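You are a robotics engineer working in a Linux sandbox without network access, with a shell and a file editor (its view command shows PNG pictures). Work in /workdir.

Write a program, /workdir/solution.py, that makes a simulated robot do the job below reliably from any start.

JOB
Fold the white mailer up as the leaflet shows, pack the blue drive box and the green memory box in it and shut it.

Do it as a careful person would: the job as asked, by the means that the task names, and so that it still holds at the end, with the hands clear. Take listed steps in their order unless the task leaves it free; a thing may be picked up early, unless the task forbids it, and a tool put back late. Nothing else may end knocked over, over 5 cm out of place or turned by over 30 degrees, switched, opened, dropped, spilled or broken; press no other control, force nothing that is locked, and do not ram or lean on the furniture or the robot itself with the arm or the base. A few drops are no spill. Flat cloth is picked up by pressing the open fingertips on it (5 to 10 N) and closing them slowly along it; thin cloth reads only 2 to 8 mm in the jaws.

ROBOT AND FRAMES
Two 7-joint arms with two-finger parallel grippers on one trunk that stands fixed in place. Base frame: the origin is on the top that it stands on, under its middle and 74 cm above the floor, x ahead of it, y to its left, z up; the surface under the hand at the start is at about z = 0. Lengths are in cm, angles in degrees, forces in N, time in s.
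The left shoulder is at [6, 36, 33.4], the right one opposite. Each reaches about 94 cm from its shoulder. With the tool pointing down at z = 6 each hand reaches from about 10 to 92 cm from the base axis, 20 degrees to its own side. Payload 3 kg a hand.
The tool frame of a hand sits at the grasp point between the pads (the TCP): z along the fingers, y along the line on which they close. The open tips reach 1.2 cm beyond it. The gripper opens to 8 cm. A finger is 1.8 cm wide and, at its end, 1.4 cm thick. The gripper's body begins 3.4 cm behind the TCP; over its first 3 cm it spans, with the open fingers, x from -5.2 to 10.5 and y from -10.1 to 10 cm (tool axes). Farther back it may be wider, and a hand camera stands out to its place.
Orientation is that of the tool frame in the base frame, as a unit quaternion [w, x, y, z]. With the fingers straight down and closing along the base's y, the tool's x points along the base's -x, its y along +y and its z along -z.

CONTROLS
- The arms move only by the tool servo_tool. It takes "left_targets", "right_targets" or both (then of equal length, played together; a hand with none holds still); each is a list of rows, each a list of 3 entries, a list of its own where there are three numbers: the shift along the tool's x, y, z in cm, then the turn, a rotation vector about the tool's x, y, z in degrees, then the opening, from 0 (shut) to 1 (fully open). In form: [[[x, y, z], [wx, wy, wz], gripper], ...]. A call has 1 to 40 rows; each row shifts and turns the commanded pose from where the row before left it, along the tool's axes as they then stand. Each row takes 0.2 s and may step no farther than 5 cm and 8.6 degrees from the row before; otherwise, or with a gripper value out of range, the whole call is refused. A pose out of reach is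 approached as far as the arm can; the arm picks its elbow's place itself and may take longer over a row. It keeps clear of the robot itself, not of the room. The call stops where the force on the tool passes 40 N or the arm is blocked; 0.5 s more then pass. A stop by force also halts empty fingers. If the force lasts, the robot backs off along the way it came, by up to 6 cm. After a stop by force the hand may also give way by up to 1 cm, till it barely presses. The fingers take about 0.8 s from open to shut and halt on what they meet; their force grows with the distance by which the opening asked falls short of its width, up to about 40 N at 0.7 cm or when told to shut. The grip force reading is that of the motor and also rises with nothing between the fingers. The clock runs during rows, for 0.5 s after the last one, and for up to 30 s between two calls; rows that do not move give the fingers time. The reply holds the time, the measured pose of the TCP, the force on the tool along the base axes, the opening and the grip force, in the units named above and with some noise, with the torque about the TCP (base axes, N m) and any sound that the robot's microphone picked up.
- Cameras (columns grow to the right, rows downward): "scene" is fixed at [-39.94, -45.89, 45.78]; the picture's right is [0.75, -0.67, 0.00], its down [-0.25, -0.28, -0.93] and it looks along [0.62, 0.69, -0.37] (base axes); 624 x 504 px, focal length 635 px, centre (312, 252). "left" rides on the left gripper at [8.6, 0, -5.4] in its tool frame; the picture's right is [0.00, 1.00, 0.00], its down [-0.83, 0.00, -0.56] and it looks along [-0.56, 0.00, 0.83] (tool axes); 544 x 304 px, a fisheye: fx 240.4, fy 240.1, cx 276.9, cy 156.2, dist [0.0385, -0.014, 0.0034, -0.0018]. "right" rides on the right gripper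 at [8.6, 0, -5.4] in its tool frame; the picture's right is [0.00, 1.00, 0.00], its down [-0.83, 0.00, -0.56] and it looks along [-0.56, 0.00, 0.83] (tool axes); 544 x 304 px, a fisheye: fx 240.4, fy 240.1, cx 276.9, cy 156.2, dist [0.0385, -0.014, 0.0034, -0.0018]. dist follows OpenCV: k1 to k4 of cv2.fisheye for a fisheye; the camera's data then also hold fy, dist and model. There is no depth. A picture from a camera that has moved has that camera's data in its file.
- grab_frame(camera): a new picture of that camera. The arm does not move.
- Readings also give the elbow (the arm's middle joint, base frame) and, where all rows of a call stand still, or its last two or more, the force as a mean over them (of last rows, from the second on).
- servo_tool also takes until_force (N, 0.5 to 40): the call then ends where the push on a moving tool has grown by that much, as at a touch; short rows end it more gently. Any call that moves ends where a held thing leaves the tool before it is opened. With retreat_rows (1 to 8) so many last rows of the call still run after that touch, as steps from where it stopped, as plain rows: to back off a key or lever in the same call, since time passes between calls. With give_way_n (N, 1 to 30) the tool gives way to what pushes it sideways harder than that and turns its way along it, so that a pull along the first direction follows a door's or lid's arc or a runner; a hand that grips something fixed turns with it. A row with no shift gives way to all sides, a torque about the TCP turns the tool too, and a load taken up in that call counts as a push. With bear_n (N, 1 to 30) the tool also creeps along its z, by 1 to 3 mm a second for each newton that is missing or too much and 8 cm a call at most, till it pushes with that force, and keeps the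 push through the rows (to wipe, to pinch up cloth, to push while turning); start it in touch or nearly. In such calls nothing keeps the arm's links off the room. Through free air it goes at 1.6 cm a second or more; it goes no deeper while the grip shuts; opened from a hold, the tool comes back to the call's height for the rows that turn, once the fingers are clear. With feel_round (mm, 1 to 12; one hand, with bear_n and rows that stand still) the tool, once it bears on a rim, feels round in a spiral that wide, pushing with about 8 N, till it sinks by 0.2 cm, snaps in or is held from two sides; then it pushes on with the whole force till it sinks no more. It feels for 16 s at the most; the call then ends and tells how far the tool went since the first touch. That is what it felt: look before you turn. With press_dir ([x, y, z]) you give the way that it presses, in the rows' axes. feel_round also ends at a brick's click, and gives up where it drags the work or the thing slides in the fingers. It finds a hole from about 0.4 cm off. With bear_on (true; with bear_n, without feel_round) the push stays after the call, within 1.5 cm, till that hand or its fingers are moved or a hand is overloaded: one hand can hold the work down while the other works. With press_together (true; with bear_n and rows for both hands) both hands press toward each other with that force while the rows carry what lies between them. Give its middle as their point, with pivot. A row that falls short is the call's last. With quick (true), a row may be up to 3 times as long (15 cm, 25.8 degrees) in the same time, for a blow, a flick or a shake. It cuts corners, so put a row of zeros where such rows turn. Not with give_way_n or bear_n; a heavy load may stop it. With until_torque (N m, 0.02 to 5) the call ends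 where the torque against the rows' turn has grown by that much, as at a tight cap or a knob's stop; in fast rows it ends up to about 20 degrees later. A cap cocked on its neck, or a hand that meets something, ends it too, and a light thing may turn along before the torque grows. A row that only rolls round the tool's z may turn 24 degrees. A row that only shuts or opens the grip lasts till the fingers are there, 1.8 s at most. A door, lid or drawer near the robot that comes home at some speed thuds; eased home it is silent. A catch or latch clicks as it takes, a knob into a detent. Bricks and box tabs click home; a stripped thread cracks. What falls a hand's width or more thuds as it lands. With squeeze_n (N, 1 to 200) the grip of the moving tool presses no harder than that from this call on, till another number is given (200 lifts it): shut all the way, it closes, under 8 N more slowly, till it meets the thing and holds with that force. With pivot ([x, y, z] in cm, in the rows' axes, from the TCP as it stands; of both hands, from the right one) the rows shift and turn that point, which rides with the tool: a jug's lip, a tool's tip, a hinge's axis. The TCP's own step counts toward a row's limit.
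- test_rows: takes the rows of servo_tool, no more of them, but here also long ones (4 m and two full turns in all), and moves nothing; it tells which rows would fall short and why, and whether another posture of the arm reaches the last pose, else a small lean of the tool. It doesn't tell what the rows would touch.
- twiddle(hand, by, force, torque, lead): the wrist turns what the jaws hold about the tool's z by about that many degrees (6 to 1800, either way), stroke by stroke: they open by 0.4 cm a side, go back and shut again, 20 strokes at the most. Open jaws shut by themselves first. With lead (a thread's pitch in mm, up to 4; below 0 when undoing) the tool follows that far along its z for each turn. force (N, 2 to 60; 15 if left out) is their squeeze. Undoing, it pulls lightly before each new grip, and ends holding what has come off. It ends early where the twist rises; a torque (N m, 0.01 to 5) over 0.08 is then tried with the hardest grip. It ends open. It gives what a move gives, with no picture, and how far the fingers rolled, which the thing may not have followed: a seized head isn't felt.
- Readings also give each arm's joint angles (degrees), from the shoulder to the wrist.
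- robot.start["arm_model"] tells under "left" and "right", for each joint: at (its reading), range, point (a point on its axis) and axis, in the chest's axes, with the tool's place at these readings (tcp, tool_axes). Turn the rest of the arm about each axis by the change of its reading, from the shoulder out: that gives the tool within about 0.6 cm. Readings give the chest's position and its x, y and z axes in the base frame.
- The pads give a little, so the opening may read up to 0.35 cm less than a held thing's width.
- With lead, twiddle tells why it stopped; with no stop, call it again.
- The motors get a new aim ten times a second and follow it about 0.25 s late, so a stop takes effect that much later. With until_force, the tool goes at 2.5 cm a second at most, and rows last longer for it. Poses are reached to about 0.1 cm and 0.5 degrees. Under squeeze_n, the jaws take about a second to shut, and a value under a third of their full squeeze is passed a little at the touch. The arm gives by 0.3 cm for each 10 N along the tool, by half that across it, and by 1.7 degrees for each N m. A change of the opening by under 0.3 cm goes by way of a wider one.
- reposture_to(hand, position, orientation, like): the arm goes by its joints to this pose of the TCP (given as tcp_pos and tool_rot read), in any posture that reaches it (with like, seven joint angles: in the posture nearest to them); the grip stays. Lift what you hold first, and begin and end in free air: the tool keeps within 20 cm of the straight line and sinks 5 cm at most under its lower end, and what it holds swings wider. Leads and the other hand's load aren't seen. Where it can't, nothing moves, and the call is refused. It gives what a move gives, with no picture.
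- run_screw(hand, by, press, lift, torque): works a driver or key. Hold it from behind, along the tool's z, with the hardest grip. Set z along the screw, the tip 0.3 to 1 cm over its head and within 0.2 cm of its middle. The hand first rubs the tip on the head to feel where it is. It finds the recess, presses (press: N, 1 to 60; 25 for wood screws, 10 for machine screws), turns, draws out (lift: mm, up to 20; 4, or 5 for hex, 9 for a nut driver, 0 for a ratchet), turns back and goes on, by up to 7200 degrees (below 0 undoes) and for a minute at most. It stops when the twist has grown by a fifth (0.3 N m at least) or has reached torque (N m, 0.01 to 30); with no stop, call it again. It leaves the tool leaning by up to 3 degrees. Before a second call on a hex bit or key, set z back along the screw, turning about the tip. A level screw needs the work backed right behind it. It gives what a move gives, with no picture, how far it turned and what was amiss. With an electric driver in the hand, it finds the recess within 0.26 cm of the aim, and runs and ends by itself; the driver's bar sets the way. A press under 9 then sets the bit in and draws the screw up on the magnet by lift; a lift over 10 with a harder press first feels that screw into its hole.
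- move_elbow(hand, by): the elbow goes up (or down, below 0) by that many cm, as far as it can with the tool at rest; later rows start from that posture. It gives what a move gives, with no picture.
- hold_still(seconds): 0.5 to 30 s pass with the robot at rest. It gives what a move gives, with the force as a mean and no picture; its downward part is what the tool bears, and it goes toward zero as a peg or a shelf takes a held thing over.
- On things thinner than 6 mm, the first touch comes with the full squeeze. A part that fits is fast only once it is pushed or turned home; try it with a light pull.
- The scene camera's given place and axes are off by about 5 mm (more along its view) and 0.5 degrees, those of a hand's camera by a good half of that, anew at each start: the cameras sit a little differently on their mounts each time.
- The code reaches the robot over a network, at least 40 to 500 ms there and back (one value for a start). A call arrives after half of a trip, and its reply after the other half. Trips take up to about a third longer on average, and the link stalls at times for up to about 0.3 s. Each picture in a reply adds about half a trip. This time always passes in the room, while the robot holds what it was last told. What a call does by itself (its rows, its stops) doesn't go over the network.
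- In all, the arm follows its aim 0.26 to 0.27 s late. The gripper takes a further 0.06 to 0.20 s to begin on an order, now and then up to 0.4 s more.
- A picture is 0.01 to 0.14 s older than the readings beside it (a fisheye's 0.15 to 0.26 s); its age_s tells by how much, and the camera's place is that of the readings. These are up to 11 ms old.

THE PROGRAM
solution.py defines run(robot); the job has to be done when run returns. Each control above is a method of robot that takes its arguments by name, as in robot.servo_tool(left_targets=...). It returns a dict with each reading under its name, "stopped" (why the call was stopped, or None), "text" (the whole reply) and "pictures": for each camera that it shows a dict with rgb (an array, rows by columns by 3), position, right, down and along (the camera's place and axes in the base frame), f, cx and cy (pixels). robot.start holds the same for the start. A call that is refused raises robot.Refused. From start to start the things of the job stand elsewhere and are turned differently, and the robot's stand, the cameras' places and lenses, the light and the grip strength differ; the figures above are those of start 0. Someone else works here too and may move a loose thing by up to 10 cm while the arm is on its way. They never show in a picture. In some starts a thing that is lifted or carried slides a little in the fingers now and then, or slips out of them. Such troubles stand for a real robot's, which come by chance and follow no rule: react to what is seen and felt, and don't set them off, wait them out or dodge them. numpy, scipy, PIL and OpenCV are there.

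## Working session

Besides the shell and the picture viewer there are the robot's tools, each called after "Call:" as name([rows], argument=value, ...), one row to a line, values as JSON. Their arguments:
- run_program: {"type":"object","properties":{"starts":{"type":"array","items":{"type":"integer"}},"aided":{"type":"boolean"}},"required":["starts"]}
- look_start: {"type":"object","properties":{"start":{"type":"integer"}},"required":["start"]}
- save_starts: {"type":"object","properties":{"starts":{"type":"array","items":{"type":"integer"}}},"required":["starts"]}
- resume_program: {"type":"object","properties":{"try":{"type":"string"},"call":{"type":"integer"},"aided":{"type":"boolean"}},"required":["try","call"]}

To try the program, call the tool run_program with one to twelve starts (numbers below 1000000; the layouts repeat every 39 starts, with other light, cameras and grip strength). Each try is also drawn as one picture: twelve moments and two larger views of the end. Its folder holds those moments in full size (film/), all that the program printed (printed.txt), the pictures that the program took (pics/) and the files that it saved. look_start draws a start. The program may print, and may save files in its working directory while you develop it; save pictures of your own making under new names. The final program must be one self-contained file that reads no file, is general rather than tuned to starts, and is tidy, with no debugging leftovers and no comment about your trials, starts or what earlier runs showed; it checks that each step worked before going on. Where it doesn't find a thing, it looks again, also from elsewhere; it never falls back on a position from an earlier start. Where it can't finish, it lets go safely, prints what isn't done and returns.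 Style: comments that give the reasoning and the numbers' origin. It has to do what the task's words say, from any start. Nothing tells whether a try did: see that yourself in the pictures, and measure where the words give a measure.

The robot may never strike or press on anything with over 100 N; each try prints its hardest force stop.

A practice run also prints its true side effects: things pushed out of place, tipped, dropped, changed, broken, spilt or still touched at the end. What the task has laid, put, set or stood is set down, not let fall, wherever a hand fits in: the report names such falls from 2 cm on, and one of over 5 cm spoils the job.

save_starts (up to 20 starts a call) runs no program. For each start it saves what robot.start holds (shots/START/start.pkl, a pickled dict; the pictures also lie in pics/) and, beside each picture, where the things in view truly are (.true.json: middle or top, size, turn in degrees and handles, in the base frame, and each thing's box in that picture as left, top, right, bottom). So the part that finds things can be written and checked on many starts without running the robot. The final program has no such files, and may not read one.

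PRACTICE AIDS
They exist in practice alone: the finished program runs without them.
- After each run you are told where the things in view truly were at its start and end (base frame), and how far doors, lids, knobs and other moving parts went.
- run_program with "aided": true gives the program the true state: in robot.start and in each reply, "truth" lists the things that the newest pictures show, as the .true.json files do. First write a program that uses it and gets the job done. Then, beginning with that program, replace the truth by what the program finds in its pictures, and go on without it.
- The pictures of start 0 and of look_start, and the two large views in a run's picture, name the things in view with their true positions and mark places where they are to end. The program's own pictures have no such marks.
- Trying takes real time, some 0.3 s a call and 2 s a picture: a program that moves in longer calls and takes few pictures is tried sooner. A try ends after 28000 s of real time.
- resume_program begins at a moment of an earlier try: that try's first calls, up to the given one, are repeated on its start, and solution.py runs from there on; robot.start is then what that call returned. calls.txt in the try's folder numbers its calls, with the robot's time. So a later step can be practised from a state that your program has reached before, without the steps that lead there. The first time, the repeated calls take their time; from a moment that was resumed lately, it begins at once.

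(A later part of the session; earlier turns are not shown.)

```bash
cd /workdir && cat src/a_head.py src/b_arm.py src/c_card.py src/d_plan.py
```

```text
"""Fold the white mailer, pack the blue and the green box in it and shut it.

Lengths are in cm, angles in degrees, forces in N.  A pose is a 4 x 4 matrix.
"""
import re
from itertools import islice, product, takewhile
from typing import NamedTuple

import cv2
import numpy as np
from scipy.sparse.csgraph import dijkstra
from scipy.spatial import cKDTree
from scipy.spatial.transform import Rotation

HANDS = ("left", "right")
SIDE = {"left": 1, "right": -1}  # sign of base y on that arm's side
OTHER = {"left": "right", "right": "left"}


class Unfinished(Exception):
    """A step failed and its retries are used up."""


# ---------------------------------------------------------------- geometry

def vec(*values):
    return np.array(values, float)


def cos(angle):
    return np.cos(np.radians(angle))


def sin(angle):
    return np.sin(np.radians(angle))


def atan2(y, x):
    return np.degrees(np.arctan2(y, x))


def acos(value):
    return np.degrees(np.arccos(np.clip(value, -1, 1)))


def wrap(angle, period=360):
    return (angle + period / 2) % period - period / 2


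def norm(v):
    return np.sqrt(dot(v, v))


def dot(a, b):
    return np.sum(np.multiply(a, b), axis=-1)


def unit(v):
    return v / (norm(v)[..., None] + 1e-12)


def shift(x, y, z):
    pose = np.eye(4)
    pose[:3, 3] = x, y, z
    return pose


def turn(rotation_vector):
    pose = np.eye(4)
    pose[:3, :3] = cv2.Rodrigues(np.radians(vec(*rotation_vector)))[0]
    return pose


def rx(angle):
    return turn((angle, 0, 0))


def ry(angle):
    return turn((0, angle, 0))


def rz(angle):
    return turn((0, 0, angle))


def on_table(x, y, yaw):
    return shift(x, y, 0) @ rz(yaw)


def inverse(pose):
    return np.linalg.inv(pose)


def apply(pose, points):
    return np.asarray(points, float) @ pose[:3, :3].T + pose[:3, 3]


def step_between(a, b):
    """Shift and rotation vector that lead from pose a to pose b, in a's axes."""
    rotation = Rotation.from_matrix(a[:3, :3].T @ b[:3, :3])
    return (b[:3, 3] - a[:3, 3]) @ a[:3, :3], rotation.as_rotvec(degrees=True)


def line(a, b, stride, swing):
    """Poses after a up to b, at most `stride` cm and `swing` degrees apart."""
    move, rotation = step_between(a, b)
    count = int(np.ceil(max(norm(move) / stride, norm(rotation) / swing, 1)))
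    return [a @ shift(*move * k / count) @ turn(rotation * k / count) for k in range(1, count + 1)]


# ---------------------------------------------------------------- the arms
# Link lengths and joint ranges are those of robot.start["arm_model"].  The left arm's
# readings mirror the right arm's, so one chain serves both.

SHOULDER = vec(6, -36, 33.4)
UPPER_ARM, FOREARM, ELBOW_OFFSET, WRIST_OFFSET, HAND_LENGTH = 31.6, 38.4, 8.25, 8.8, 20.7
JOINT_LOW = vec(-164, -99, -164, 6, -164, -33, -209)
JOINT_HIGH = vec(164, 99, 164, 174, 164, 179, 119)
MIRROR = {"left": vec(1, -1, 1), "right": vec(1, 1, 1)}


def swung(v, axis, angle):
    """v, at right angles to the axis, turned about it."""
    return v * cos(angle)[..., None] + np.cross(axis, v) * sin(angle)[..., None]


def angle_about(axis, a, b):
    return atan2(dot(np.cross(a, b), axis), dot(a, b))


def chain(hand, joints):
    """For postures (n, 7): the tool's poses, a point on each joint's axis, and the axes."""
    q = np.atleast_2d(joints).T
    axes = [np.tile(vec(0, 1, 0), (q.shape[1], 1)), np.tile(vec(0, 0, 1), (q.shape[1], 1))]
    # Each axis is the last but one, turned about the last; joint 6 counts the same way as 4.
    for angle in q:
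        axes.append(swung(axes[-2], axes[-1], angle))
    tool_y, axes = axes[-1], np.stack(axes[1:-1], 1)
    z3, z4, z5, z6, z7 = axes[:, 2], axes[:, 3], axes[:, 4], axes[:, 5], axes[:, 6]
    shoulder = SHOULDER + 0 * z3
    elbow = shoulder + UPPER_ARM * z3 + ELBOW_OFFSET * np.cross(z4, z3)
    wrist = elbow + FOREARM * z5 - ELBOW_OFFSET * np.cross(z4, z5)
    flange = wrist + WRIST_OFFSET * np.cross(z7, z6)
    mirror = MIRROR[hand]
    poses = np.tile(np.eye(4), (len(z3), 1, 1))
    columns = np.cross(tool_y, z7), tool_y * mirror[1], z7, flange + HAND_LENGTH * z7
    poses[:, :3] = np.stack(columns, -1) * mirror[:, None]
    points = np.stack([shoulder, shoulder, shoulder, elbow, wrist, wrist, flange], 1)
    return poses, points * mirror, axes * mirror


def postures(hand, pose, spacing=4):
    """All postures within the joints' ranges that give this pose, sampled along joint 7."""
    mirror = MIRROR[hand]
    x, y, z, tcp = pose[:3].T * mirror
    y = y * mirror[1]
    q7 = np.repeat(np.arange(JOINT_LOW[6], JOINT_HIGH[6], spacing), 4)
    wrist_branch = np.resize([1, 1, -1, -1], len(q7))
    shoulder_branch = np.resize([1, -1], len(q7))
    offset = np.outer(sin(q7), y) - np.outer(cos(q7), x)
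    z6 = np.outer(sin(q7), x) + np.outer(cos(q7), y)
    reach = tcp - HAND_LENGTH * z - WRIST_OFFSET * offset - SHOULDER
    span, toward = norm(reach), unit(reach)
    # The triangle shoulder, elbow, wrist fixes joint 4 and the forearm's angle to its base line.
    upper, fore = np.hypot(UPPER_ARM, ELBOW_OFFSET), np.hypot(FOREARM, ELBOW_OFFSET)
    q4 = (180 + atan2(ELBOW_OFFSET, UPPER_ARM) + atan2(ELBOW_OFFSET, FOREARM)
          - acos((upper ** 2 + fore ** 2 - span ** 2) / (2 * upper * fore)))
    slant = acos((fore ** 2 + span ** 2 - upper ** 2) / (2 * fore * span))
    slant += atan2(ELBOW_OFFSET, FOREARM)
    ratio = cos(slant) / np.hypot(toward @ z, dot(toward, offset))
    q6 = wrap(atan2(dot(toward, offset), toward @ z) + wrist_branch * acos(ratio))
    z5 = np.outer(cos(q6), z) + sin(q6)[:, None] * offset
    z4 = unit(np.cross(toward, z5))
    z3 = swung(z5, z4, -q4)
    q1 = atan2(z3[:, 1] * shoulder_branch, z3[:, 0] * shoulder_branch)
    z2 = np.stack([-sin(q1), cos(q1), 0 * q1], 1)
    q = np.stack([q1, shoulder_branch * acos(z3[:, 2]), angle_about(z3, z2, z4), q4,
                  angle_about(z5, z4, z6), q6, q7], 1)
    return q[(np.abs(ratio) < 1) & np.all((q > JOINT_LOW) & (q < JOINT_HIGH), 1)]


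def follow(hand, joints, poses):
    """How postures (n, 7) go along tool poses with the least joint motion, as the servo does."""
    q, track = np.array(joints, float), []
    for pose in poses:
        for _ in range(2):
            now, points, axes = chain(hand, q)
            axes = axes * MIRROR[hand][1]
            twist = np.cross(now[:, :3, :3], pose[:3, :3], axisa=1, axisb=0).sum(1) / 2
            error = np.concatenate([(pose[:3, 3] - now[:, :3, 3]) / 20, twist], 1)
            jacobian = np.concatenate([np.cross(axes, now[:, None, :3, 3] - points) / 20, axes], 2)
            gram = jacobian.transpose(0, 2, 1) @ jacobian + 1e-4 * np.eye(6)
            q = q + np.degrees(jacobian @ np.linalg.solve(gram, error[..., None]))[..., 0]
        track.append(q)
    return np.stack(track, 1)


# ---------------------------------------------------------------- the mailer
# Mailer frame: origin under the middle of the bottom, x to the right, y toward the lid.
# The outlines are those of the flat blank, measured on rectified pictures.  Panels at the
# two sides are keyed (name, side), with side +1 for right and -1 for left.

CARD = 0.3  # thickness; the creases lie in its middle


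class Panel:
    """A flat convex slab that turns on its parent about a crease."""

    def __init__(self, outline, parent=None, crease=(0, 0), axis=(0, 0, 0), thickness=CARD):
        self.parent, self.axis, self.half = parent, vec(*axis), thickness / 2
        self.crease = vec(*crease, self.half)
        corners = np.array([(x, y, self.half) for x, y in outline])
        rim = []  # points along the outline, each with its tangent and its outward normal
        for a, b in zip(corners, np.roll(corners, -1, 0)):
            outward = np.cross(unit(b - a), (0, 0, 1))
            outward *= np.sign(outward @ (a - corners.mean(0)))
            rim += [(point, unit(b - a), outward)
                    for point in np.linspace(a, b, int(norm(b - a) / 0.6) + 1, endpoint=False)]
        self.rim, self.tangents, self.outward = np.array(rim).transpose(1, 0, 2)
        grid = np.mgrid[-21:22, -11:28, self.half:self.half + 0.5].reshape(3, -1).T
        inside = np.all(dot(grid[:, None] - self.rim, self.outward) < 0, 1)
        self.points = np.concatenate([self.rim, grid[inside]])


def rectangle(x0, x1, y0, y1):
    return [(x0, y0), (x1, y0), (x1, y1), (x0, y1)]


def blank():
    tuck = [(-7.15, 21.75), (7.15, 21.75), (7.15, 25.3), (5.5, 26.95), (-5.5, 26.95), (-7.15, 25.3)]
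    panels = {
        "bottom": Panel(rectangle(-8.83, 8.83, -5.4, 5.4)),
        "front": Panel(rectangle(-8.5, 8.5, -11.22, -5.4), "bottom", (0, -5.4), (-1, 0, 0)),
        "back": Panel(rectangle(-8.5, 8.5, 5.4, 11.3), "bottom", (0, 5.4), (1, 0, 0)),
        "lid": Panel(rectangle(-7.7, 7.7, 11.3, 21.75), "back", (0, 11.3), (1, 0, 0)),
        "tuck": Panel(tuck, "lid", (0, 21.75), (1, 0, 0)),
    }
    ear = [(8.5, 5.65), (13.35, 5.65), (13.35, 9.35), (10.9, 10.85), (8.5, 10.95)]
    wing = [(7.7, 11.45), (9, 11.8), (10.3, 12.7), (12.55, 15.8), (12.55, 19.1), (7.7, 20.8)]
    for side in (1, -1):
        for name, parent, outline in (
                ("front ear", "front", [(x, -y) for x, y in ear]),
                ("back ear", "back", ear),
                ("wing", "lid", wing),
                ("outer", "bottom", rectangle(8.83, 14.73, -5.45, 5.45)),
                ("top", ("outer", side), rectangle(14.73, 15.4, -5.05, 5.05)),
                ("inner", ("top", side), [(15.4, -5.05), (21, -4.75), (21, 4.75), (15.4, 5.05)])):
            outline = [(side * x, y) for x, y in outline]
            panels[name, side] = Panel(outline, parent, outline[0], (0, -side, 0))
    return panels


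BLANK = blank()
BOX_SIZE = {"blue": (10.5, 4.5, 1.6), "green": (8.8, 4.6, 1.6)}
BOXES = {colour: {"box": Panel(rectangle(-a / 2, a / 2, -b / 2, b / 2), thickness=height)}
         for colour, (a, b, height) in BOX_SIZE.items()}


class Body:
    """The mailer or a box as it is believed to be: its frame and the angles of its creases."""

    def __init__(self, panels, frame, angles=None):
        self.panels, self.frame = panels, frame
        self.angles = {name: 0.0 for name in panels} | (angles or {})
        self.poses = {None: frame}
        for name, panel in panels.items():
            fold = turn(panel.axis * self.angles[name])
            fold[:3, 3] = panel.crease - fold[:3, :3] @ panel.crease
            self.poses[name] = self.poses[panel.parent] @ fold

    def at(self, frame):
        return Body(self.panels, frame, self.angles)

    def moved(self, x, y, yaw):
        return self.at(self.frame @ on_table(x, y, yaw))

    def folded(self, angles):
        return Body(self.panels, self.frame, self.angles | angles)

    def points(self):
        return np.concatenate([apply(self.poses[name], panel.points)
                               for name, panel in self.panels.items()])


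# ---------------------------------------------------------------- keeping clear
# The robot is modelled by balls (x, y, z, radius).  Sizes come from the stated size of the
# gripper and from pictures of the links.

HAND_BALLS = np.array(
    [(0, y, z, r) for y in np.linspace(-7.8, 7.8, 7) for z, r in ((-5.6, 2.4), (-8.5, 2.9))]
    + [(0, 6.3, -12.5, 2.7), (0, -6.3, -12.5, 2.7), (0, 0, -12.7, 4.5), (0, 0, -16.7, 4.5),
       (0, 0, -20.7, 4.6), (0, 0, -24.3, 4.6), (-3.5, 0, -6, 2.2), (6, 0, -8, 1.2),
       (9.1, 0, -6.4, 2.1)])
POST_BALLS = np.array(
    [(0, 0, 1.5, 5.3), (0, 0, 6, 3.6)] + [(x, 0, 9.5, 2.3) for x in (-8, -4, 0, 2.7, 5.3)]
    + [(-0.18 * (z - 9), 0, z, 2.3) for z in range(12, 80, 4)])
PEDESTAL = np.array([(6, -36, z, 10.3 if z < 20 else 6) for z in (2, 7.5, 13, 23, 28, 33.4)])
FIXED_BALLS = np.concatenate([POST_BALLS, PEDESTAL, PEDESTAL * vec(1, -1, 1, 1)])

RANDOM = np.random.default_rng(0)


def hand_balls(poses, opening=None, load=()):
    """Balls of the hand at poses (n, 4, 4); with an opening, those of the fingers too."""
    balls = [*HAND_BALLS, *load]
    if opening is not None:
        for s in (1, -1):
            balls += [(0, s * (opening / 2 + 0.67), 0.3, 1), (0, s * (opening / 2 + 1.5), -2, 1.3)]
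    balls = np.array(balls)
    centres = balls[:, :3] @ poses[:, :3, :3].transpose(0, 2, 1) + poses[:, None, :3, 3]
    return np.concatenate([centres, 0 * centres[..., :1] + balls[:, 3:]], -1)


def arm_balls(hand, joints):
    """Tool poses, balls from shoulder to elbow, and balls from there to the wrist."""
    poses, points, axes = chain(hand, joints)
    shoulder, elbow, wrist, flange = (points[:, k] for k in (0, 3, 4, 6))
    z2, z3, z4, z5 = (axes[:, k] for k in (1, 2, 3, 4))
    bulge = axes[:, 5]  # either forearm passes its wrist on the inner side
    upper = ([(shoulder + d * z2, 5.6) for d in (-7.5, 7.5)]
             + [(shoulder + d * z3, 5.9) for d in (7, 13, 19, 25)]
             + [(elbow + d * z4, 5.5) for d in (-6, 0, 6)]
             + [(wrist - d * z5, 5.6) for d in (31, 23)])
    lower = [(wrist - d * z5 + b * bulge, r) for d, b, r in (
        (18, 5.2, 4.2), (13.5, 8, 3.2), (9, 8.8, 3.2), (5, 9.5, 3.4), (0, 8.2, 5), (0, 3.5, 5),
        (0, -0.5, 5))] + [((wrist + flange) / 2, 4.7)]
    return poses, *(np.stack([np.insert(centre, 3, radius, 1) for centre, radius in part], 1)
                    for part in (upper, lower))


def gap(balls, others):
    """Least distance from each set of balls (n, k, 4) to the balls `others` (.., m, 4)."""
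    a, b = balls[..., :3], others[..., :3]
    square = dot(a, a)[..., None] + dot(b, b)[..., None, :] - 2 * a @ np.swapaxes(b, -1, -2)
    return (np.sqrt(np.abs(square)) - balls[..., 3:] - others[..., None, :, 3]).min((-1, -2))


def whole_arm(hand, joints, opening=0):
    poses, upper, lower = arm_balls(hand, joints)
    return np.concatenate([upper, lower, hand_balls(poses, opening)], 1)


class Room:
    """What an arm has to keep clear of: fixed things, the work and the other arm."""

    def __init__(self, fixed, work, other_arm):
        self.fixed, self.work, self.other_arm = fixed, cKDTree(work), other_arm.reshape(-1, 4)

    @staticmethod
    def distance(tree, balls):
        near = tree.query(balls[..., :3], distance_upper_bound=13)[0]
        return (np.minimum(near, 13) - balls[..., 3]).min(-1)

    def clearance(self, hand, joints, opening=None):
        """Free space round postures (n, 7).  Without an opening the hand is at work: its
        distance to the table and the card is then set by the stroke, and not judged here."""
        poses, upper, lower = arm_balls(hand, joints)
        moving = np.concatenate([lower, hand_balls(poses, opening)], 1)
        whole = np.concatenate([upper, moving], 1)
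        off_work = whole if opening is not None else np.concatenate([upper, lower], 1)
        # The robot refuses to bring a forearm nearer than 2.5 cm to its shoulder, and beyond
        # x = -28 and 64 there may be the wall at which the table stands.
        return np.min([3 * (gap(moving, upper[:, :4]) - 2.7),
                       gap(moving, FIXED_BALLS), gap(upper, POST_BALLS),
                       gap(whole, self.other_arm),
                       self.distance(self.fixed, whole) / (1 if opening is None else 2.5),
                       self.distance(self.work, off_work),
                       (off_work[..., 2] - off_work[..., 3]).min(1),
                       (46 - np.abs(whole[..., 0] - 18) - whole[..., 3]).min(1)], 0)

    def round_hand(self, poses, opening, load=()):
        """Free space round a hand that is to touch nothing at these poses, and round its load."""
        balls = hand_balls(np.array(poses), opening, load)
        return np.min([gap(balls, FIXED_BALLS), self.distance(self.fixed, balls),
                       self.distance(self.work, balls)])


def joint_room(joints):
    """Distance to the joints' ends, weighed like cm of clearance."""
    room = np.minimum(joints - JOINT_LOW, JOINT_HIGH - joints) / vec(8, 5, 8, 2, 8, 4, 6)
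    return room.min(-1)


def rated_tracks(hand, room, poses):
    """Ways for the arm to go along the poses, best first, with their ratings."""
    path = [poses[0]]
    for pose in poses[1:]:
        move, rotation = step_between(path[-1], pose)
        if norm(move) > 1 or norm(rotation) > 4:
            path += line(path[-1], pose, 2.5, 10)
    starts = postures(hand, poses[0], 6)
    if len(starts):
        starts = starts[room.clearance(hand, starts) > -1]
    if not len(starts):
        return np.zeros((0, len(path), 7)), np.zeros(0)
    tracks = follow(hand, starts, path)
    # Large joint steps mark a pass close to a singular posture, where the servo may flip.
    jerk = np.abs(np.diff(tracks, axis=1, prepend=tracks[:, :1])).max((1, 2))
    ease = np.minimum(joint_room(tracks).min(1), (50 - jerk) / 8)
    keep = np.argsort(-ease)[:np.clip(np.sum(ease > 0), 1, 40)]
    tracks, ease = tracks[keep], ease[keep]
    clear = room.clearance(hand, tracks.reshape(-1, 7)).reshape(len(tracks), -1).min(1)
    # Beyond 3 cm more room is worth nothing; then the plainest posture wins.
    oddness = np.abs(tracks[..., [2, 4]]).mean((1, 2)) / 90
    ratings = np.minimum(np.minimum(ease, clear), 3) - 0.5 * oddness
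    order = np.argsort(-ratings)
    return tracks[order], ratings[order]


class Route:
    """A way through free air between two postures, made of straight moves of the joints."""

    def __init__(self, hand, room, start, goal, opening):
        self.hand, self.room, self.opening = hand, room, opening
        self.ends = np.array([start, goal])
        self.room_at_ends = room.clearance(hand, self.ends, opening)

    def are_free(self, joints, margin):
        # The ends may lie close to the work, so the margin asked grows with the way from them.
        way = np.abs(joints[:, None] - self.ends).max(-1)
        needed = np.minimum(margin, (self.room_at_ends - 0.3 + way / 25).min(1))
        return self.room.clearance(self.hand, joints, self.opening) > needed

    def is_passable(self, a, b, margin):
        joints = np.linspace(a, b, int(np.abs(b - a).max() / 3) + 3)
        tcp = chain(self.hand, joints)[0][:, :3, 3]
        # reposture_to allows a detour of 20 cm and a dip of 5 cm.
        detour = norm(tcp - np.linspace(tcp[0], tcp[-1], len(tcp))).max()
        return (detour < 16 and tcp[:, 2].min() > min(tcp[0, 2], tcp[-1, 2]) - 3.5
                and all(self.are_free(part, margin).all() for part in (joints[2::5], joints)))

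    def stations(self, count):
        """Postures to pass through: backed off from either end, and scattered between the ends."""
        stations = [self.ends[0] + RANDOM.random((count, 1)) * (self.ends[1] - self.ends[0])
                    + RANDOM.normal(0, np.linspace(5, 45, count)[:, None], (count, 7))]
        for end, pose in zip(self.ends, chain(self.hand, self.ends)[0]):
            for way in (vec(0, 0, 1), -pose[:3, 2], vec(1, 0, 1), vec(0.5, SIDE[self.hand], 0.5)):
                stations.append(follow(self.hand, [end], [shift(*way * d) @ pose for d in (4, 8, 12)])[0])
        stations = np.concatenate(stations[::-1])
        return stations[joint_room(stations) > 1]

    def search(self, margin, count):
        """The shortest way over the stations; a leg is checked only when a way needs it."""
        stations = self.stations(3 * count)
        stations = np.concatenate([self.ends, stations[self.are_free(stations, margin)][:count]])
        tcp = chain(self.hand, stations)[0][:, :3, 3]
        lengths = 20 + norm(stations[:, None] - stations) + 4 * norm(tcp[:, None] - tcp)
        passed = set()
        for _ in range(3 * count):
            following = dijkstra(lengths, indices=1, return_predecessors=True)[1]
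            legs = [(0, following[0])]
            while legs[-1][1] != 1:
                legs.append((legs[-1][1], following[legs[-1][1]]))
            for a, b in set(legs) - passed:
                if not self.is_passable(stations[a], stations[b], margin):
                    lengths[a, b] = lengths[b, a] = 1e6
                    lengths[[a, b]] += 3  # other legs from there may well be blocked too
                    break
                passed.add((a, b))
            else:
                return [stations[b] for _, b in legs]
        return None
```

```bash
cd /workdir && cat src/e_rig.py src/g_strokes.py
```

```text
# ---------------------------------------------------------------- driving the robot

class Mishap(Exception):
    """A move was stopped, or did not feel as it should; the step is tried again."""


class Way(NamedTuple):
    """A waypoint.  A stroke is a list of them that begins in free air."""
    pose: np.ndarray
    opening: float
    stride: float = 2.5  # cm a row on the way there, which sets the speed
    force: float = 0     # push by which the waypoint is felt for, along the way there
    squeeze: float = 200


class Rig:
    """The robot's controls in terms of base-frame poses."""

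    def __init__(self, robot):
        self.robot, self.reading = robot, robot.start
        self.aim = {hand: Way(self.pose(hand), min(self.width(hand), 8)) for hand in HANDS}
        self.clicks = 0

    def pose(self, hand):
        pose = shift(*self.reading[hand + "_tcp_pos"])
        pose[:3, :3] = Rotation.from_quat(np.roll(self.reading[hand + "_tool_rot"], -1)).as_matrix()
        return pose

    def joints(self, hand):
        return vec(*self.reading[hand + "_joint angles"])

    def force(self, hand):
        return vec(*self.reading[hand + "_contact_force"])

    def width(self, hand):
        return max(self.reading[hand + "_grip_width"], 0)

    def balls(self, hand):
        return whole_arm(hand, self.joints(hand), self.width(hand))[0]

    def call(self, control, **arguments):
        try:
            self.reading = getattr(self.robot, control)(**arguments)
        except self.robot.Refused as refusal:
            raise Mishap(str(refusal)) from None
        self.clicks += self.reading["text"].count("click")

    def take_aim(self, *hands):
        for hand in hands:
            self.aim[hand] = self.aim[hand]._replace(pose=self.pose(hand))

    def steps(self, hand, ways):
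        """The ways cut up into rows, each of which may turn by 8.6 degrees at most."""
        steps = [self.aim[hand]]
        for way in ways:
            poses = line(steps[-1].pose, way.pose, way.stride + 1e-6, min(8, 2 + 4 * way.stride))
            steps += [way._replace(pose=pose) for pose in poses]
        return steps[1:]

    def play(self, hand, ways):
        steps, jerks = self.steps(hand, ways), 0
        while steps:
            part = list(takewhile(lambda way: way.squeeze == steps[0].squeeze, steps[:40]))
            rows = [[*np.array(step_between(a.pose, b.pose)).tolist(), float(b.opening) / 8]
                    for a, b in zip([self.aim[hand]] + part, part)]
            self.call("servo_tool", squeeze_n=part[0].squeeze, **{hand + "_targets": rows})
            text, other_aim = self.reading["text"], self.aim[OTHER[hand]]
            stop = re.search(r"stopped in row (\d+)", text)
            part = part[:max(int(stop[1]), 1)] if stop else part
            self.aim[hand], steps = part[-1], steps[len(part):]
            if self.reading["stopped"]:
                self.take_aim(*HANDS)  # a stop makes both hands aim at where they are
                # Card that slips jerks the hand just to its limit, while a collision passes it,
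                # and card that gives way in the jaws counts as having left them.  After those the
                # move goes on; a real loss shows in the opening, which the carrier checks.
                jerks += 1 if "limit at 40 N" in text else 0 if "left the tool" in text else 3
                if jerks > 2:
                    raise Mishap(self.reading["stopped"])
                self.play(OTHER[hand], [other_aim._replace(stride=0.2)])
            elif "out of reach" in text:
                self.take_aim(hand)
                if norm(step_between(self.pose(hand), part[-1].pose)[0]) > 1.5:
                    raise Mishap("a pose was out of reach")
            steps = self.steps(hand, steps)

    def nudge(self, hand, move, stride=1):
        aim = self.aim[hand]
        self.play(hand, [aim._replace(pose=shift(*move) @ aim.pose, stride=stride)])

    def feel(self, hand, direction, force):
        """Go on or back till the hand pushes with this force, and tell by how much."""
        start, gone, pushes = self.aim[hand].pose, 0, []
        for _ in range(8):
            pushes.append(-self.force(hand) @ direction)
            missing = force - pushes[-1]
            if -5 < missing < 1.5 + 0.1 * force or gone > 0.8:
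                break
            # The arm gives by 0.3 cm for 10 N, but it sticks and slips; so once it has pushed
            # too hard, it goes by half steps.
            step = missing / (33 if max(pushes) < force else 66)
            self.nudge(hand, direction * min(step, 0.4), 0.1)
            gone = (self.aim[hand].pose - start)[:3, 3] @ direction
        if max(pushes) < 0.4 * force:
            raise Mishap("the %s hand met nothing where it should" % hand)
        return direction * gone

    def perform(self, hand, frame, stroke):
        """Play a stroke that is given in this frame.  What is felt shifts the rest of it."""
        ways = []
        for before, way in zip(stroke[:1] + stroke, stroke):
            ways.append(way._replace(pose=frame @ way.pose))
            if way.force:
                self.play(hand, ways)
                direction = unit((frame @ (way.pose - before.pose))[:3, 3])
                frame, ways = shift(*self.feel(hand, direction, way.force)) @ frame, []
        self.play(hand, ways)

    def reposture(self, hand, joints):
        """Move the joints straight to this posture, unless that is refused."""
        pose = chain(hand, joints)[0][0]
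        turned = np.roll(Rotation.from_matrix(pose[:3, :3]).as_quat(), 1)
        try:
            self.call("reposture_to", hand=hand, position=pose[:3, 3].tolist(),
                      orientation=turned.tolist(), like=joints.tolist())
        except Mishap:
            return False
        self.take_aim(hand)
        if self.reading["stopped"]:
            raise Mishap(self.reading["stopped"])
        return True

    def picture(self, camera):
        return self.robot.grab_frame(camera=camera)["pictures"][camera]


# ---------------------------------------------------------------- strokes
# All are given in the mailer's frame.  A crease that is held at an angle for some seconds
# springs back to about 0.65 of it less 8 degrees, so flaps are bent well past their place.

TIP = 1.22              # from the TCP to the end of the fingers
PALM = 3.45             # from the TCP back to the hand's body
FINGER = (0.89, 1.34)   # half the width of a fingertip, and its thickness
DWELL = 20              # rows, 4 s


def attitude(side, swivel=0, lean=0, pitch=0):
    """Fingers down.  With no swivel the camera faces that side and the jaws close along y; with
    -90 it faces the front.  Lean tips the wrist to that side, pitch to the front."""
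    return rx(pitch) @ ry(side * lean) @ rz(90 + side * (90 + swivel)) @ ry(180)


def tips(point, lead, rotation, opening, *manner, **named):
    """The waypoint with the fingertips at the point: their middle along the axes where lead is 0,
    and their outermost corner along those where it is 1 or -1."""
    extent = np.abs(rotation[:3, :2]) @ (FINGER[0], FINGER[1] + opening / 2)
    pose = shift(*(point - extent * lead)) @ rotation @ shift(0, 0, -TIP)
    return Way(pose, opening, *manner, **named)


def carried(way, motion, stride=1.5):
    return way._replace(pose=motion @ way.pose, stride=stride, force=0)


def bear_down(point, rotation, opening=0, force=21):
    """Press on the card.  The rotation has to be askew, for tips that lie flat catch and jerk."""
    def at(height, *manner):
        return tips(point + vec(0, 0, height), (0, 0, -1), rotation, opening, *manner)

    return [at(4), at(0.6, 1), at(-force / 33, 0.15, force)]


def drag(point, rotation, move):
    """Shift the flat blank with the edge of a fingertip; it follows by about 85 per cent."""
    stroke = bear_down(point, rotation, force=10)
    motion = shift(*move / 0.85)
    return stroke + [carried(stroke[-1], motion, 0.6), carried(stroke[0], motion)]


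def shove(points, rotation):
    """Push the flat blank by an edge, with a corner of the fingertips gliding on the table."""
    stroke = bear_down(points[0], rotation, force=5)
    glide = [carried(stroke[-1], shift(*point - points[0]), 0.4) for point in points[1:]]
    return stroke + glide + [carried(glide[-1], shift(0, 0, 4))]


def pry(side, crease, length, y, rotation, angle):
    """Raise a flap that lies flat: no finger gets under it, so it is pushed on its cut edge and
    taken up by friction, on an arc a little tighter than its own."""
    def at(out, height, *manner):
        return tips((side * (crease + out), y, height), (-side, 0, -1), rotation, 0, *manner)

    stroke = [at(length + 0.8, 4), at(length + 0.6, 0.5, 1), at(length + 0.6, -0.18, 0.1, 6),
              at(length - 0.33, -0.18, 0.1, 15)]
    for a in np.linspace(0, angle, 7)[1:]:
        radius = length - 0.35 + a / 300
        stroke.append(at(radius * cos(a), radius * sin(a) - 0.25 * cos(a), 0.6))
    return stroke


def fold_ear(side, end, angle, pitch):
    """Bend an ear of the flat back (end 1) or front wall (-1) to 140, so that it stays at 82."""
    def at(out, height, lean=0):
        rotation = attitude(side, 0, lean, pitch)
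        return tips((side * (8.5 + out), 7.7 * end, height), (-side, 0, -1), rotation, 0, 0.8)

    if angle < 16:
        stroke = pry(side, 8.5, 4.85, 7.7 * end, attitude(side, 0, -5, pitch), 58)
        stroke += [at(3.4, 4.5, -5), at(5, 3.1, -5)]
    else:
        stroke = [at(5.5, 6, -5)]
    # Now that the edge is off the table, the tip gets under it.
    stroke += [at(out, height, -2) for out, height in (
        (5.3, 1.5), (5.2, 0.4), (4.6, 0.4), (4, 1.3), (3.3, 2.1), (2, 2.9))]
    stroke += [at(3.8 * cos(a), 3.8 * sin(a)) for a in (90, 110, 130, 140)]
    return stroke + stroke[-1:] * DWELL + [at(-2, 4), at(1, 6)]


def ear_grip(side, end, angle, pitch, opening, rise=0, stride=0.8, swivel=-90):
    """The jaws across an ear that stands on its wall, with the wall at this angle."""
    along, off = 2.3, 3.9  # the ear's outer corner, which stays highest as the wall rises
    y = end * (5.4 + along * cos(angle) - off * sin(angle))
    z = CARD / 2 + along * sin(angle) + off * cos(angle) + rise
    x = side * (8.9 if opening > 3 else 8.5)  # a free ear leans outward
    return Way(shift(x, y, z) @ attitude(side, swivel, 0, pitch) @ shift(0, 0, -0.3), opening, stride)


def take_ear(side, end, angle, pitch, swivel=-90):
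    return [ear_grip(side, end, angle, pitch, opening, rise, 1, swivel)
            for opening, rise in ((4.8, 4), (4.8, 0), (2.4, 0), (0, 0), (0, 0))]


def fold_wall(side, end, angle, first, last):
    """Bend a wall to 93 by its ear, so that it stays at about 45.  The hand turns with it from
    the first to the last pitch; for the rest the ear swivels between the pads."""
    stroke = take_ear(side, end, angle, first)
    turned = min(angle + abs(last - first), 80)
    stroke += [ear_grip(side, end, angle + (turned - angle) * t, first + (last - first) * t, 0, -0.2 * t)
               for t in (0.2, 0.4, 0.6, 0.8, 1)]
    stroke += [ear_grip(side, end, a, last, 0, -0.35, 0.3) for a in ((turned + 93) / 2, 93)]
    stroke += stroke[-1:] * DWELL
    # A wall that is let snap back loses some of its fold.
    stroke += [ear_grip(side, end, 92 - a, last - end * a, 0) for a in (10, 20, 30, 42)]
    return stroke + [ear_grip(side, end, 50, last - end * 42, 4, rise, 1.5) for rise in (0, 0, 0, 5)]


def take_front(x, rotation, angle):
    """The jaws across the upright front wall, 2 cm deep."""
    wall = shift(x, -5.4, 0) @ rx(90 - angle)
    return [carried(tips((0, 0, z), (0, 0, 0), rotation, opening), wall)
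            for z, opening in ((8.5, 3.2), (4.1, 3.2), (4.1, 0), (4.1, 0))]


def take_side(side, pitch):
    """The jaws across a locked side, not so hard that they draw its tabs."""
    return [tips((8.5 * side, -1, z), (0, 0, 0), attitude(side, -90, 0, pitch), opening, 1.5, squeeze=14)
            for z, opening in [(8.5, 3.4), (3.8, 3.4)] + [(3.8, 0)] * 6]


def hold_front(side, angle):
    """Hold the mailer down by this end of its front wall, leaning out of the other hand's way."""
    hold = take_front(6.2 * side, attitude(side, 0, 17), angle)
    return hold + [carried(hold[-1], shift(0, 0, -0.3), 0.1)._replace(force=10)]


def carry(grip, motions):
    """Take the mailer along by a grip, and let go of it."""
    return (grip + [carried(grip[-1], motion) for motion in motions]
            + [carried(grip[k], motions[-1]) for k in (1, 1, 1, 0)])


def hold_walls(side, back, front):
    """With the hand lying level, set one finger on each ear of this side and close the jaws:
    friction draws both walls upright, and the mailer is held down."""
    def finger(angle):
        """Where a finger's lower inner edge is.  It rests on the ear's corner, and from 58 degrees
        on with its outer edge on the bevel next to that."""
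        along, off, inset = (3.95, 4.85, 0.25) if angle < 58.5 else (4.52, 3.92, FINGER[1])
        return 5.4 + along * cos(angle) - off * sin(angle) - inset, along * sin(angle) + off * cos(angle)

    def at(back, front, rise, front_lift, *manner):
        (y, z), (front_y, front_z) = finger(back), finger(front)
        opening = min(y + front_y, 8)
        pose = shift(7.9 * side, y, z + rise) @ attitude(side, 180, 78, atan2(z - front_z - front_lift, 8.5))
        return Way(pose @ shift(FINGER[0], -np.sign(pose[1, 1]) * opening / 2, -TIP), opening, *manner)

    # The ears' corners lie farther apart than the jaws open, so the back one is drawn in first.
    drawn = next(a for a in np.arange(back, 180, 0.5) if finger(a)[0] + finger(front)[0] <= 8)
    stroke = [at(back, front, 2.7, 1.2), at(back, front, 0.5, 1.2, 0.6), at(back, front, -0.3, 1.2, 0.15, 12)]
    stroke += [at(a, front, -0.3, 1.2, 0.15) for a in np.linspace(back, drawn, 4)[1:]]
    stroke += [at(drawn, front, -0.3, 0, 0.15), at(drawn, front, -0.5, 0, 0.15, 20)]
    stroke += [at(*angles, -0.5, 0, 0.15) for angles in np.linspace((drawn, front), (90, 90), 17)[1:]]
    return stroke + [at(90, 90, -0.55, 0, 0.15, 20)]


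def lift_side(side):
    """Raise a side's whole strip, straight; pushed lower down, it would bend at the wrong crease."""
    stroke = pry(side, 8.83, 12.1, -0.3, attitude(side, -90, -10, 3), 64)
    return stroke + stroke[-1:] * DWELL + [carried(stroke[-1], shift(x * side, 0, z))
                                           for x, z in ((3, -0.7), (6, -3), (8, 0))]


def roll_side(side, outer, top):
    """Stand a lifted side up, roll it over the ears and press its tabs into their slots.  `outer`
    and `top` are the angles that its first two creases have."""
    def at(x, z, opening, lean, *manner, **named):
        rotation = attitude(side, -90, lean)
        return tips((side * x, -0.3, z), (-side, 0, -1), rotation, opening, *manner, **named)

    if top < 35:
        stroke = [at(22.5, 8, 0, -12), at(21.5, 2.6, 0, -12)]
        stroke += [at(9 + 12 * cos(a), 12 * sin(a) - 1.2, 0, max(0.3 * (a - 100), -12), 1)
                   for a in (19, 30, 40, 50, 60, 70, 80, 90)]
        # Over the ears' edges, 6 cm up; the jaws open so that the other finger comes down outside.
        stroke += [at(8.83 + 4.8 * cos(a), 6.15 + 4.8 * sin(a), (a - 90) / 17.6, 0, 0.7)
                   for a in (105, 120, 135, 150, 165, 178)]
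    else:  # it was rolled before and may have sprung back, so the hand leans as it does
        crease = shift(8.83 * side, 0, CARD / 2)
        leans = [crease @ ry(side * (90 - a)) @ inverse(crease) for a in np.linspace(outer, 90, 5)]
        stroke = [carried(at(3.9, 11, 5, 0), leans[0])]
        stroke += [carried(at(3.9, 5, 5, 0), lean, 0.7) for lean in leans]
    stroke += [at(3.9, 5, 5, 0, 0.5), at(3.7, 4, 4.2, 0, 0.5), at(3.7, 2.3, 4.2, 0, 0.5)]
    # A hard pinch, rising, scrapes the tabs over the bottom.  A light one then keeps them over
    # their slots while the palm presses them in, and with none they go fully home.
    stroke += [at(5.1, 2.3, 2.5, 0)] * 3 + [at(6.8, 2.3, 0, 0), at(7.16, 2.4, 0, 0, 0.2)]
    stroke += stroke[-1:] * 2 + [at(6.56, 2.3, 1.2, 0)] * 2
    stroke += [at(7.16, 2.3, 0, 0, squeeze=10)] * 7
    stroke += [at(7.16, 1.4, 0, 0, 0.15, 22, squeeze=10)] + [at(6.56, 1.4, 1.2, 0)] * 3
    stroke += [at(6.56, 1.3, 1.2, 0, 0.15, 24)]
    return stroke + [at(5.66, z, 3, 0, 1.5) for z in (2.3, 2.3, 2.3, 8.5)]


def hold_side(side):
    """Hold the mailer down by the top of a locked side; a level hand is out of the lid's way."""
    return bear_down(vec(8.28 * side, 0, 6.2), attitude(side, 180, 82), 7.2, 19)


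def fold_wing(side, lean):
    """Bend a wing of the upright lid to 150, so that it stays square.  One finger of the open hand
    pushes it, which keeps the hand's body beside the lid.  It begins low and far out, and rubs
    toward the crease; else the lid would bend instead."""
    def at(angle, radius, z=10.7, stride=0.6):
        lid = np.interp(angle, (90, 150), (6.3, 7))  # it gives way backward
        point = side * (7.7 + radius * cos(angle)), lid - radius * sin(angle), z
        rotation = attitude(side, -90, lean, np.interp(angle, (20, 75), (-4, 15)))
        return tips(point, (-side, -1 if angle < 95 else 1, 1), rotation, 8, stride)

    stroke = [at(-12, 7, 12), at(-20, 4.6, 10.7, 1)]
    stroke += [at(*where) for where in (
        (0, 4.4), (25, 4.15), (50, 3.9), (72, 3.8), (90, 3.9), (110, 2.6), (130, 3.3), (152, 3.8))]
    stroke += stroke[-1:] * DWELL
    return stroke + [at(130, 3.6), at(100, 3.5), at(72, 5.5), at(60, 7.5, 14, 2)]


def fold_tuck(side, lean, lid):
    """Pinch the tuck flap from above and turn it about its crease; `lid` is the lid's pose."""
    def at(angle, off, opening, stride=1):
        crease = lid @ shift(2 * side, 21.75, CARD / 2) @ rx(angle - 90)
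        return carried(tips((0, 0, off), (0, 0, 0), attitude(side, 0, lean), opening), crease, stride)

    stroke = [at(0, 8, 5), at(0, 2.4, 5), at(0, 2.4, 0), at(0, 2.4, 0)]
    stroke += [at(angle, 2.4, 0) for angle in range(10, 51, 10)]
    stroke += stroke[-1:] * DWELL + [at(angle, 2.4, 0) for angle in (38, 26)]
    return stroke + [at(26, 2.4, 5)] * 3 + [at(26, 8, 5)]


def square_tuck(side, lean, tuck):
    """Bend the tuck flap to 100 by the palm on its edge; `tuck` is its pose."""
    def palm(y, z, stride):
        pose = shift(2 * side, y + 1, z + 0.27 + 1.7 * sin(lean)) @ attitude(side, 0, lean, 15)
        return Way(pose @ shift(0, 0, PALM), 8, stride)

    _, y, z = apply(tuck, (0, 26.95, CARD / 2))
    stroke = [palm(y, z + 7, 2), palm(y, z + 0.5, 1), palm(y, z - 0.5, 0.2), palm(1.4, 15.9, 0.3)]
    return stroke + stroke[-1:] * DWELL + [palm(1.6, 19, 0.4)]


def shut_lid(side, lean):
    """One finger bears on the lid and the other draws the tuck flap in, like thumb and forefinger.
    The flap keeps some of its spring, so that its rub on the front wall holds the lid down."""
    def at(slope, along, opening, stride=0.5):
        """The back finger's edge on the lid, this far from its crease."""
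        point = 2 * side, 5.8 - along * cos(slope), 6.15 + along * sin(slope)
        way = tips(point, (0, 0, -1), attitude(side, 0, lean, 1), opening)
        return carried(way, shift(0, -opening / 2, -0.13), stride)

    stroke = [at(100, 14, 8, 1)] + [at(slope, 9, 8, 1) for slope in range(100, 39, -10)] + [at(32, 9.2, 8)]
    stroke += [at(32, 9.2, 6.1)] * 2 + [at(33, 4.8, 6.1, 0.4), at(28, 4.5, 6.1, 0.2), at(18, 4.5, 6.1, 0.2)]
    stroke += [at(12, 7, 6.1, 0.4), at(3, 8.5, 6.1, 0.4), at(-0.5, 8.5, 6.1, 0.2)]
    return stroke + stroke[-1:] * DWELL + [at(10, 8.5, 6.1, 0.2), at(45, 12, 6.1, 1)]


def pick(along, rotation):
    """Take a box across its width; in the box's own frame."""
    return [tips((along, 0, z), (0, 0, -1), rotation, opening, stride) for z, opening, stride in (
        (8, 8, 2.5), (2.5, 8, 2.5), (0.5, 8, 0.5), (0.5, 0, 1), (0.5, 0, 1), (4, 0, 1))]


def put(grip, width, height, away=(0, 0, 1)):
    """Set down a box held by this grip, coming from `away`; in the frame where it is to lie."""
    def at(distance, opening, stride):
        return Way(shift(*vec(*away) * distance) @ grip, opening, stride)

    return [at(height, 0, 1), at(1.2, 0, 1), at(0.1, 0, 0.3),
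            *[at(0.1, width + 0.7, 1)] * 4, at(8, width + 0.7, 1.5)]


def pack(colour):
    """Ways to put a box into the mailer.  The hand's body is twice as wide as the mailer is deep,
    so only the short green box can be laid on the bottom, from front to back.  The blue one
    goes across it, with the hand pitched to pass between the lid and the front wall."""
    if colour == "green":
        grips = [tips((0, 0.3, z), (0, 0, 0), attitude(1, -90, 0, pitch), 0)
                 for pitch, z in ((8, 1.95), (16, 2.3))]
    else:
        grips = [tips((0, 0.5, 4.15), (0, 0, 0), attitude(side, swivel, 0, 26), 0)
                 for swivel in (-24, 156) for side in (1, -1)]
    return [put(grip.pose, BOX_SIZE[colour][1], 8, (0, -0.2, 1)) for grip in grips]
```

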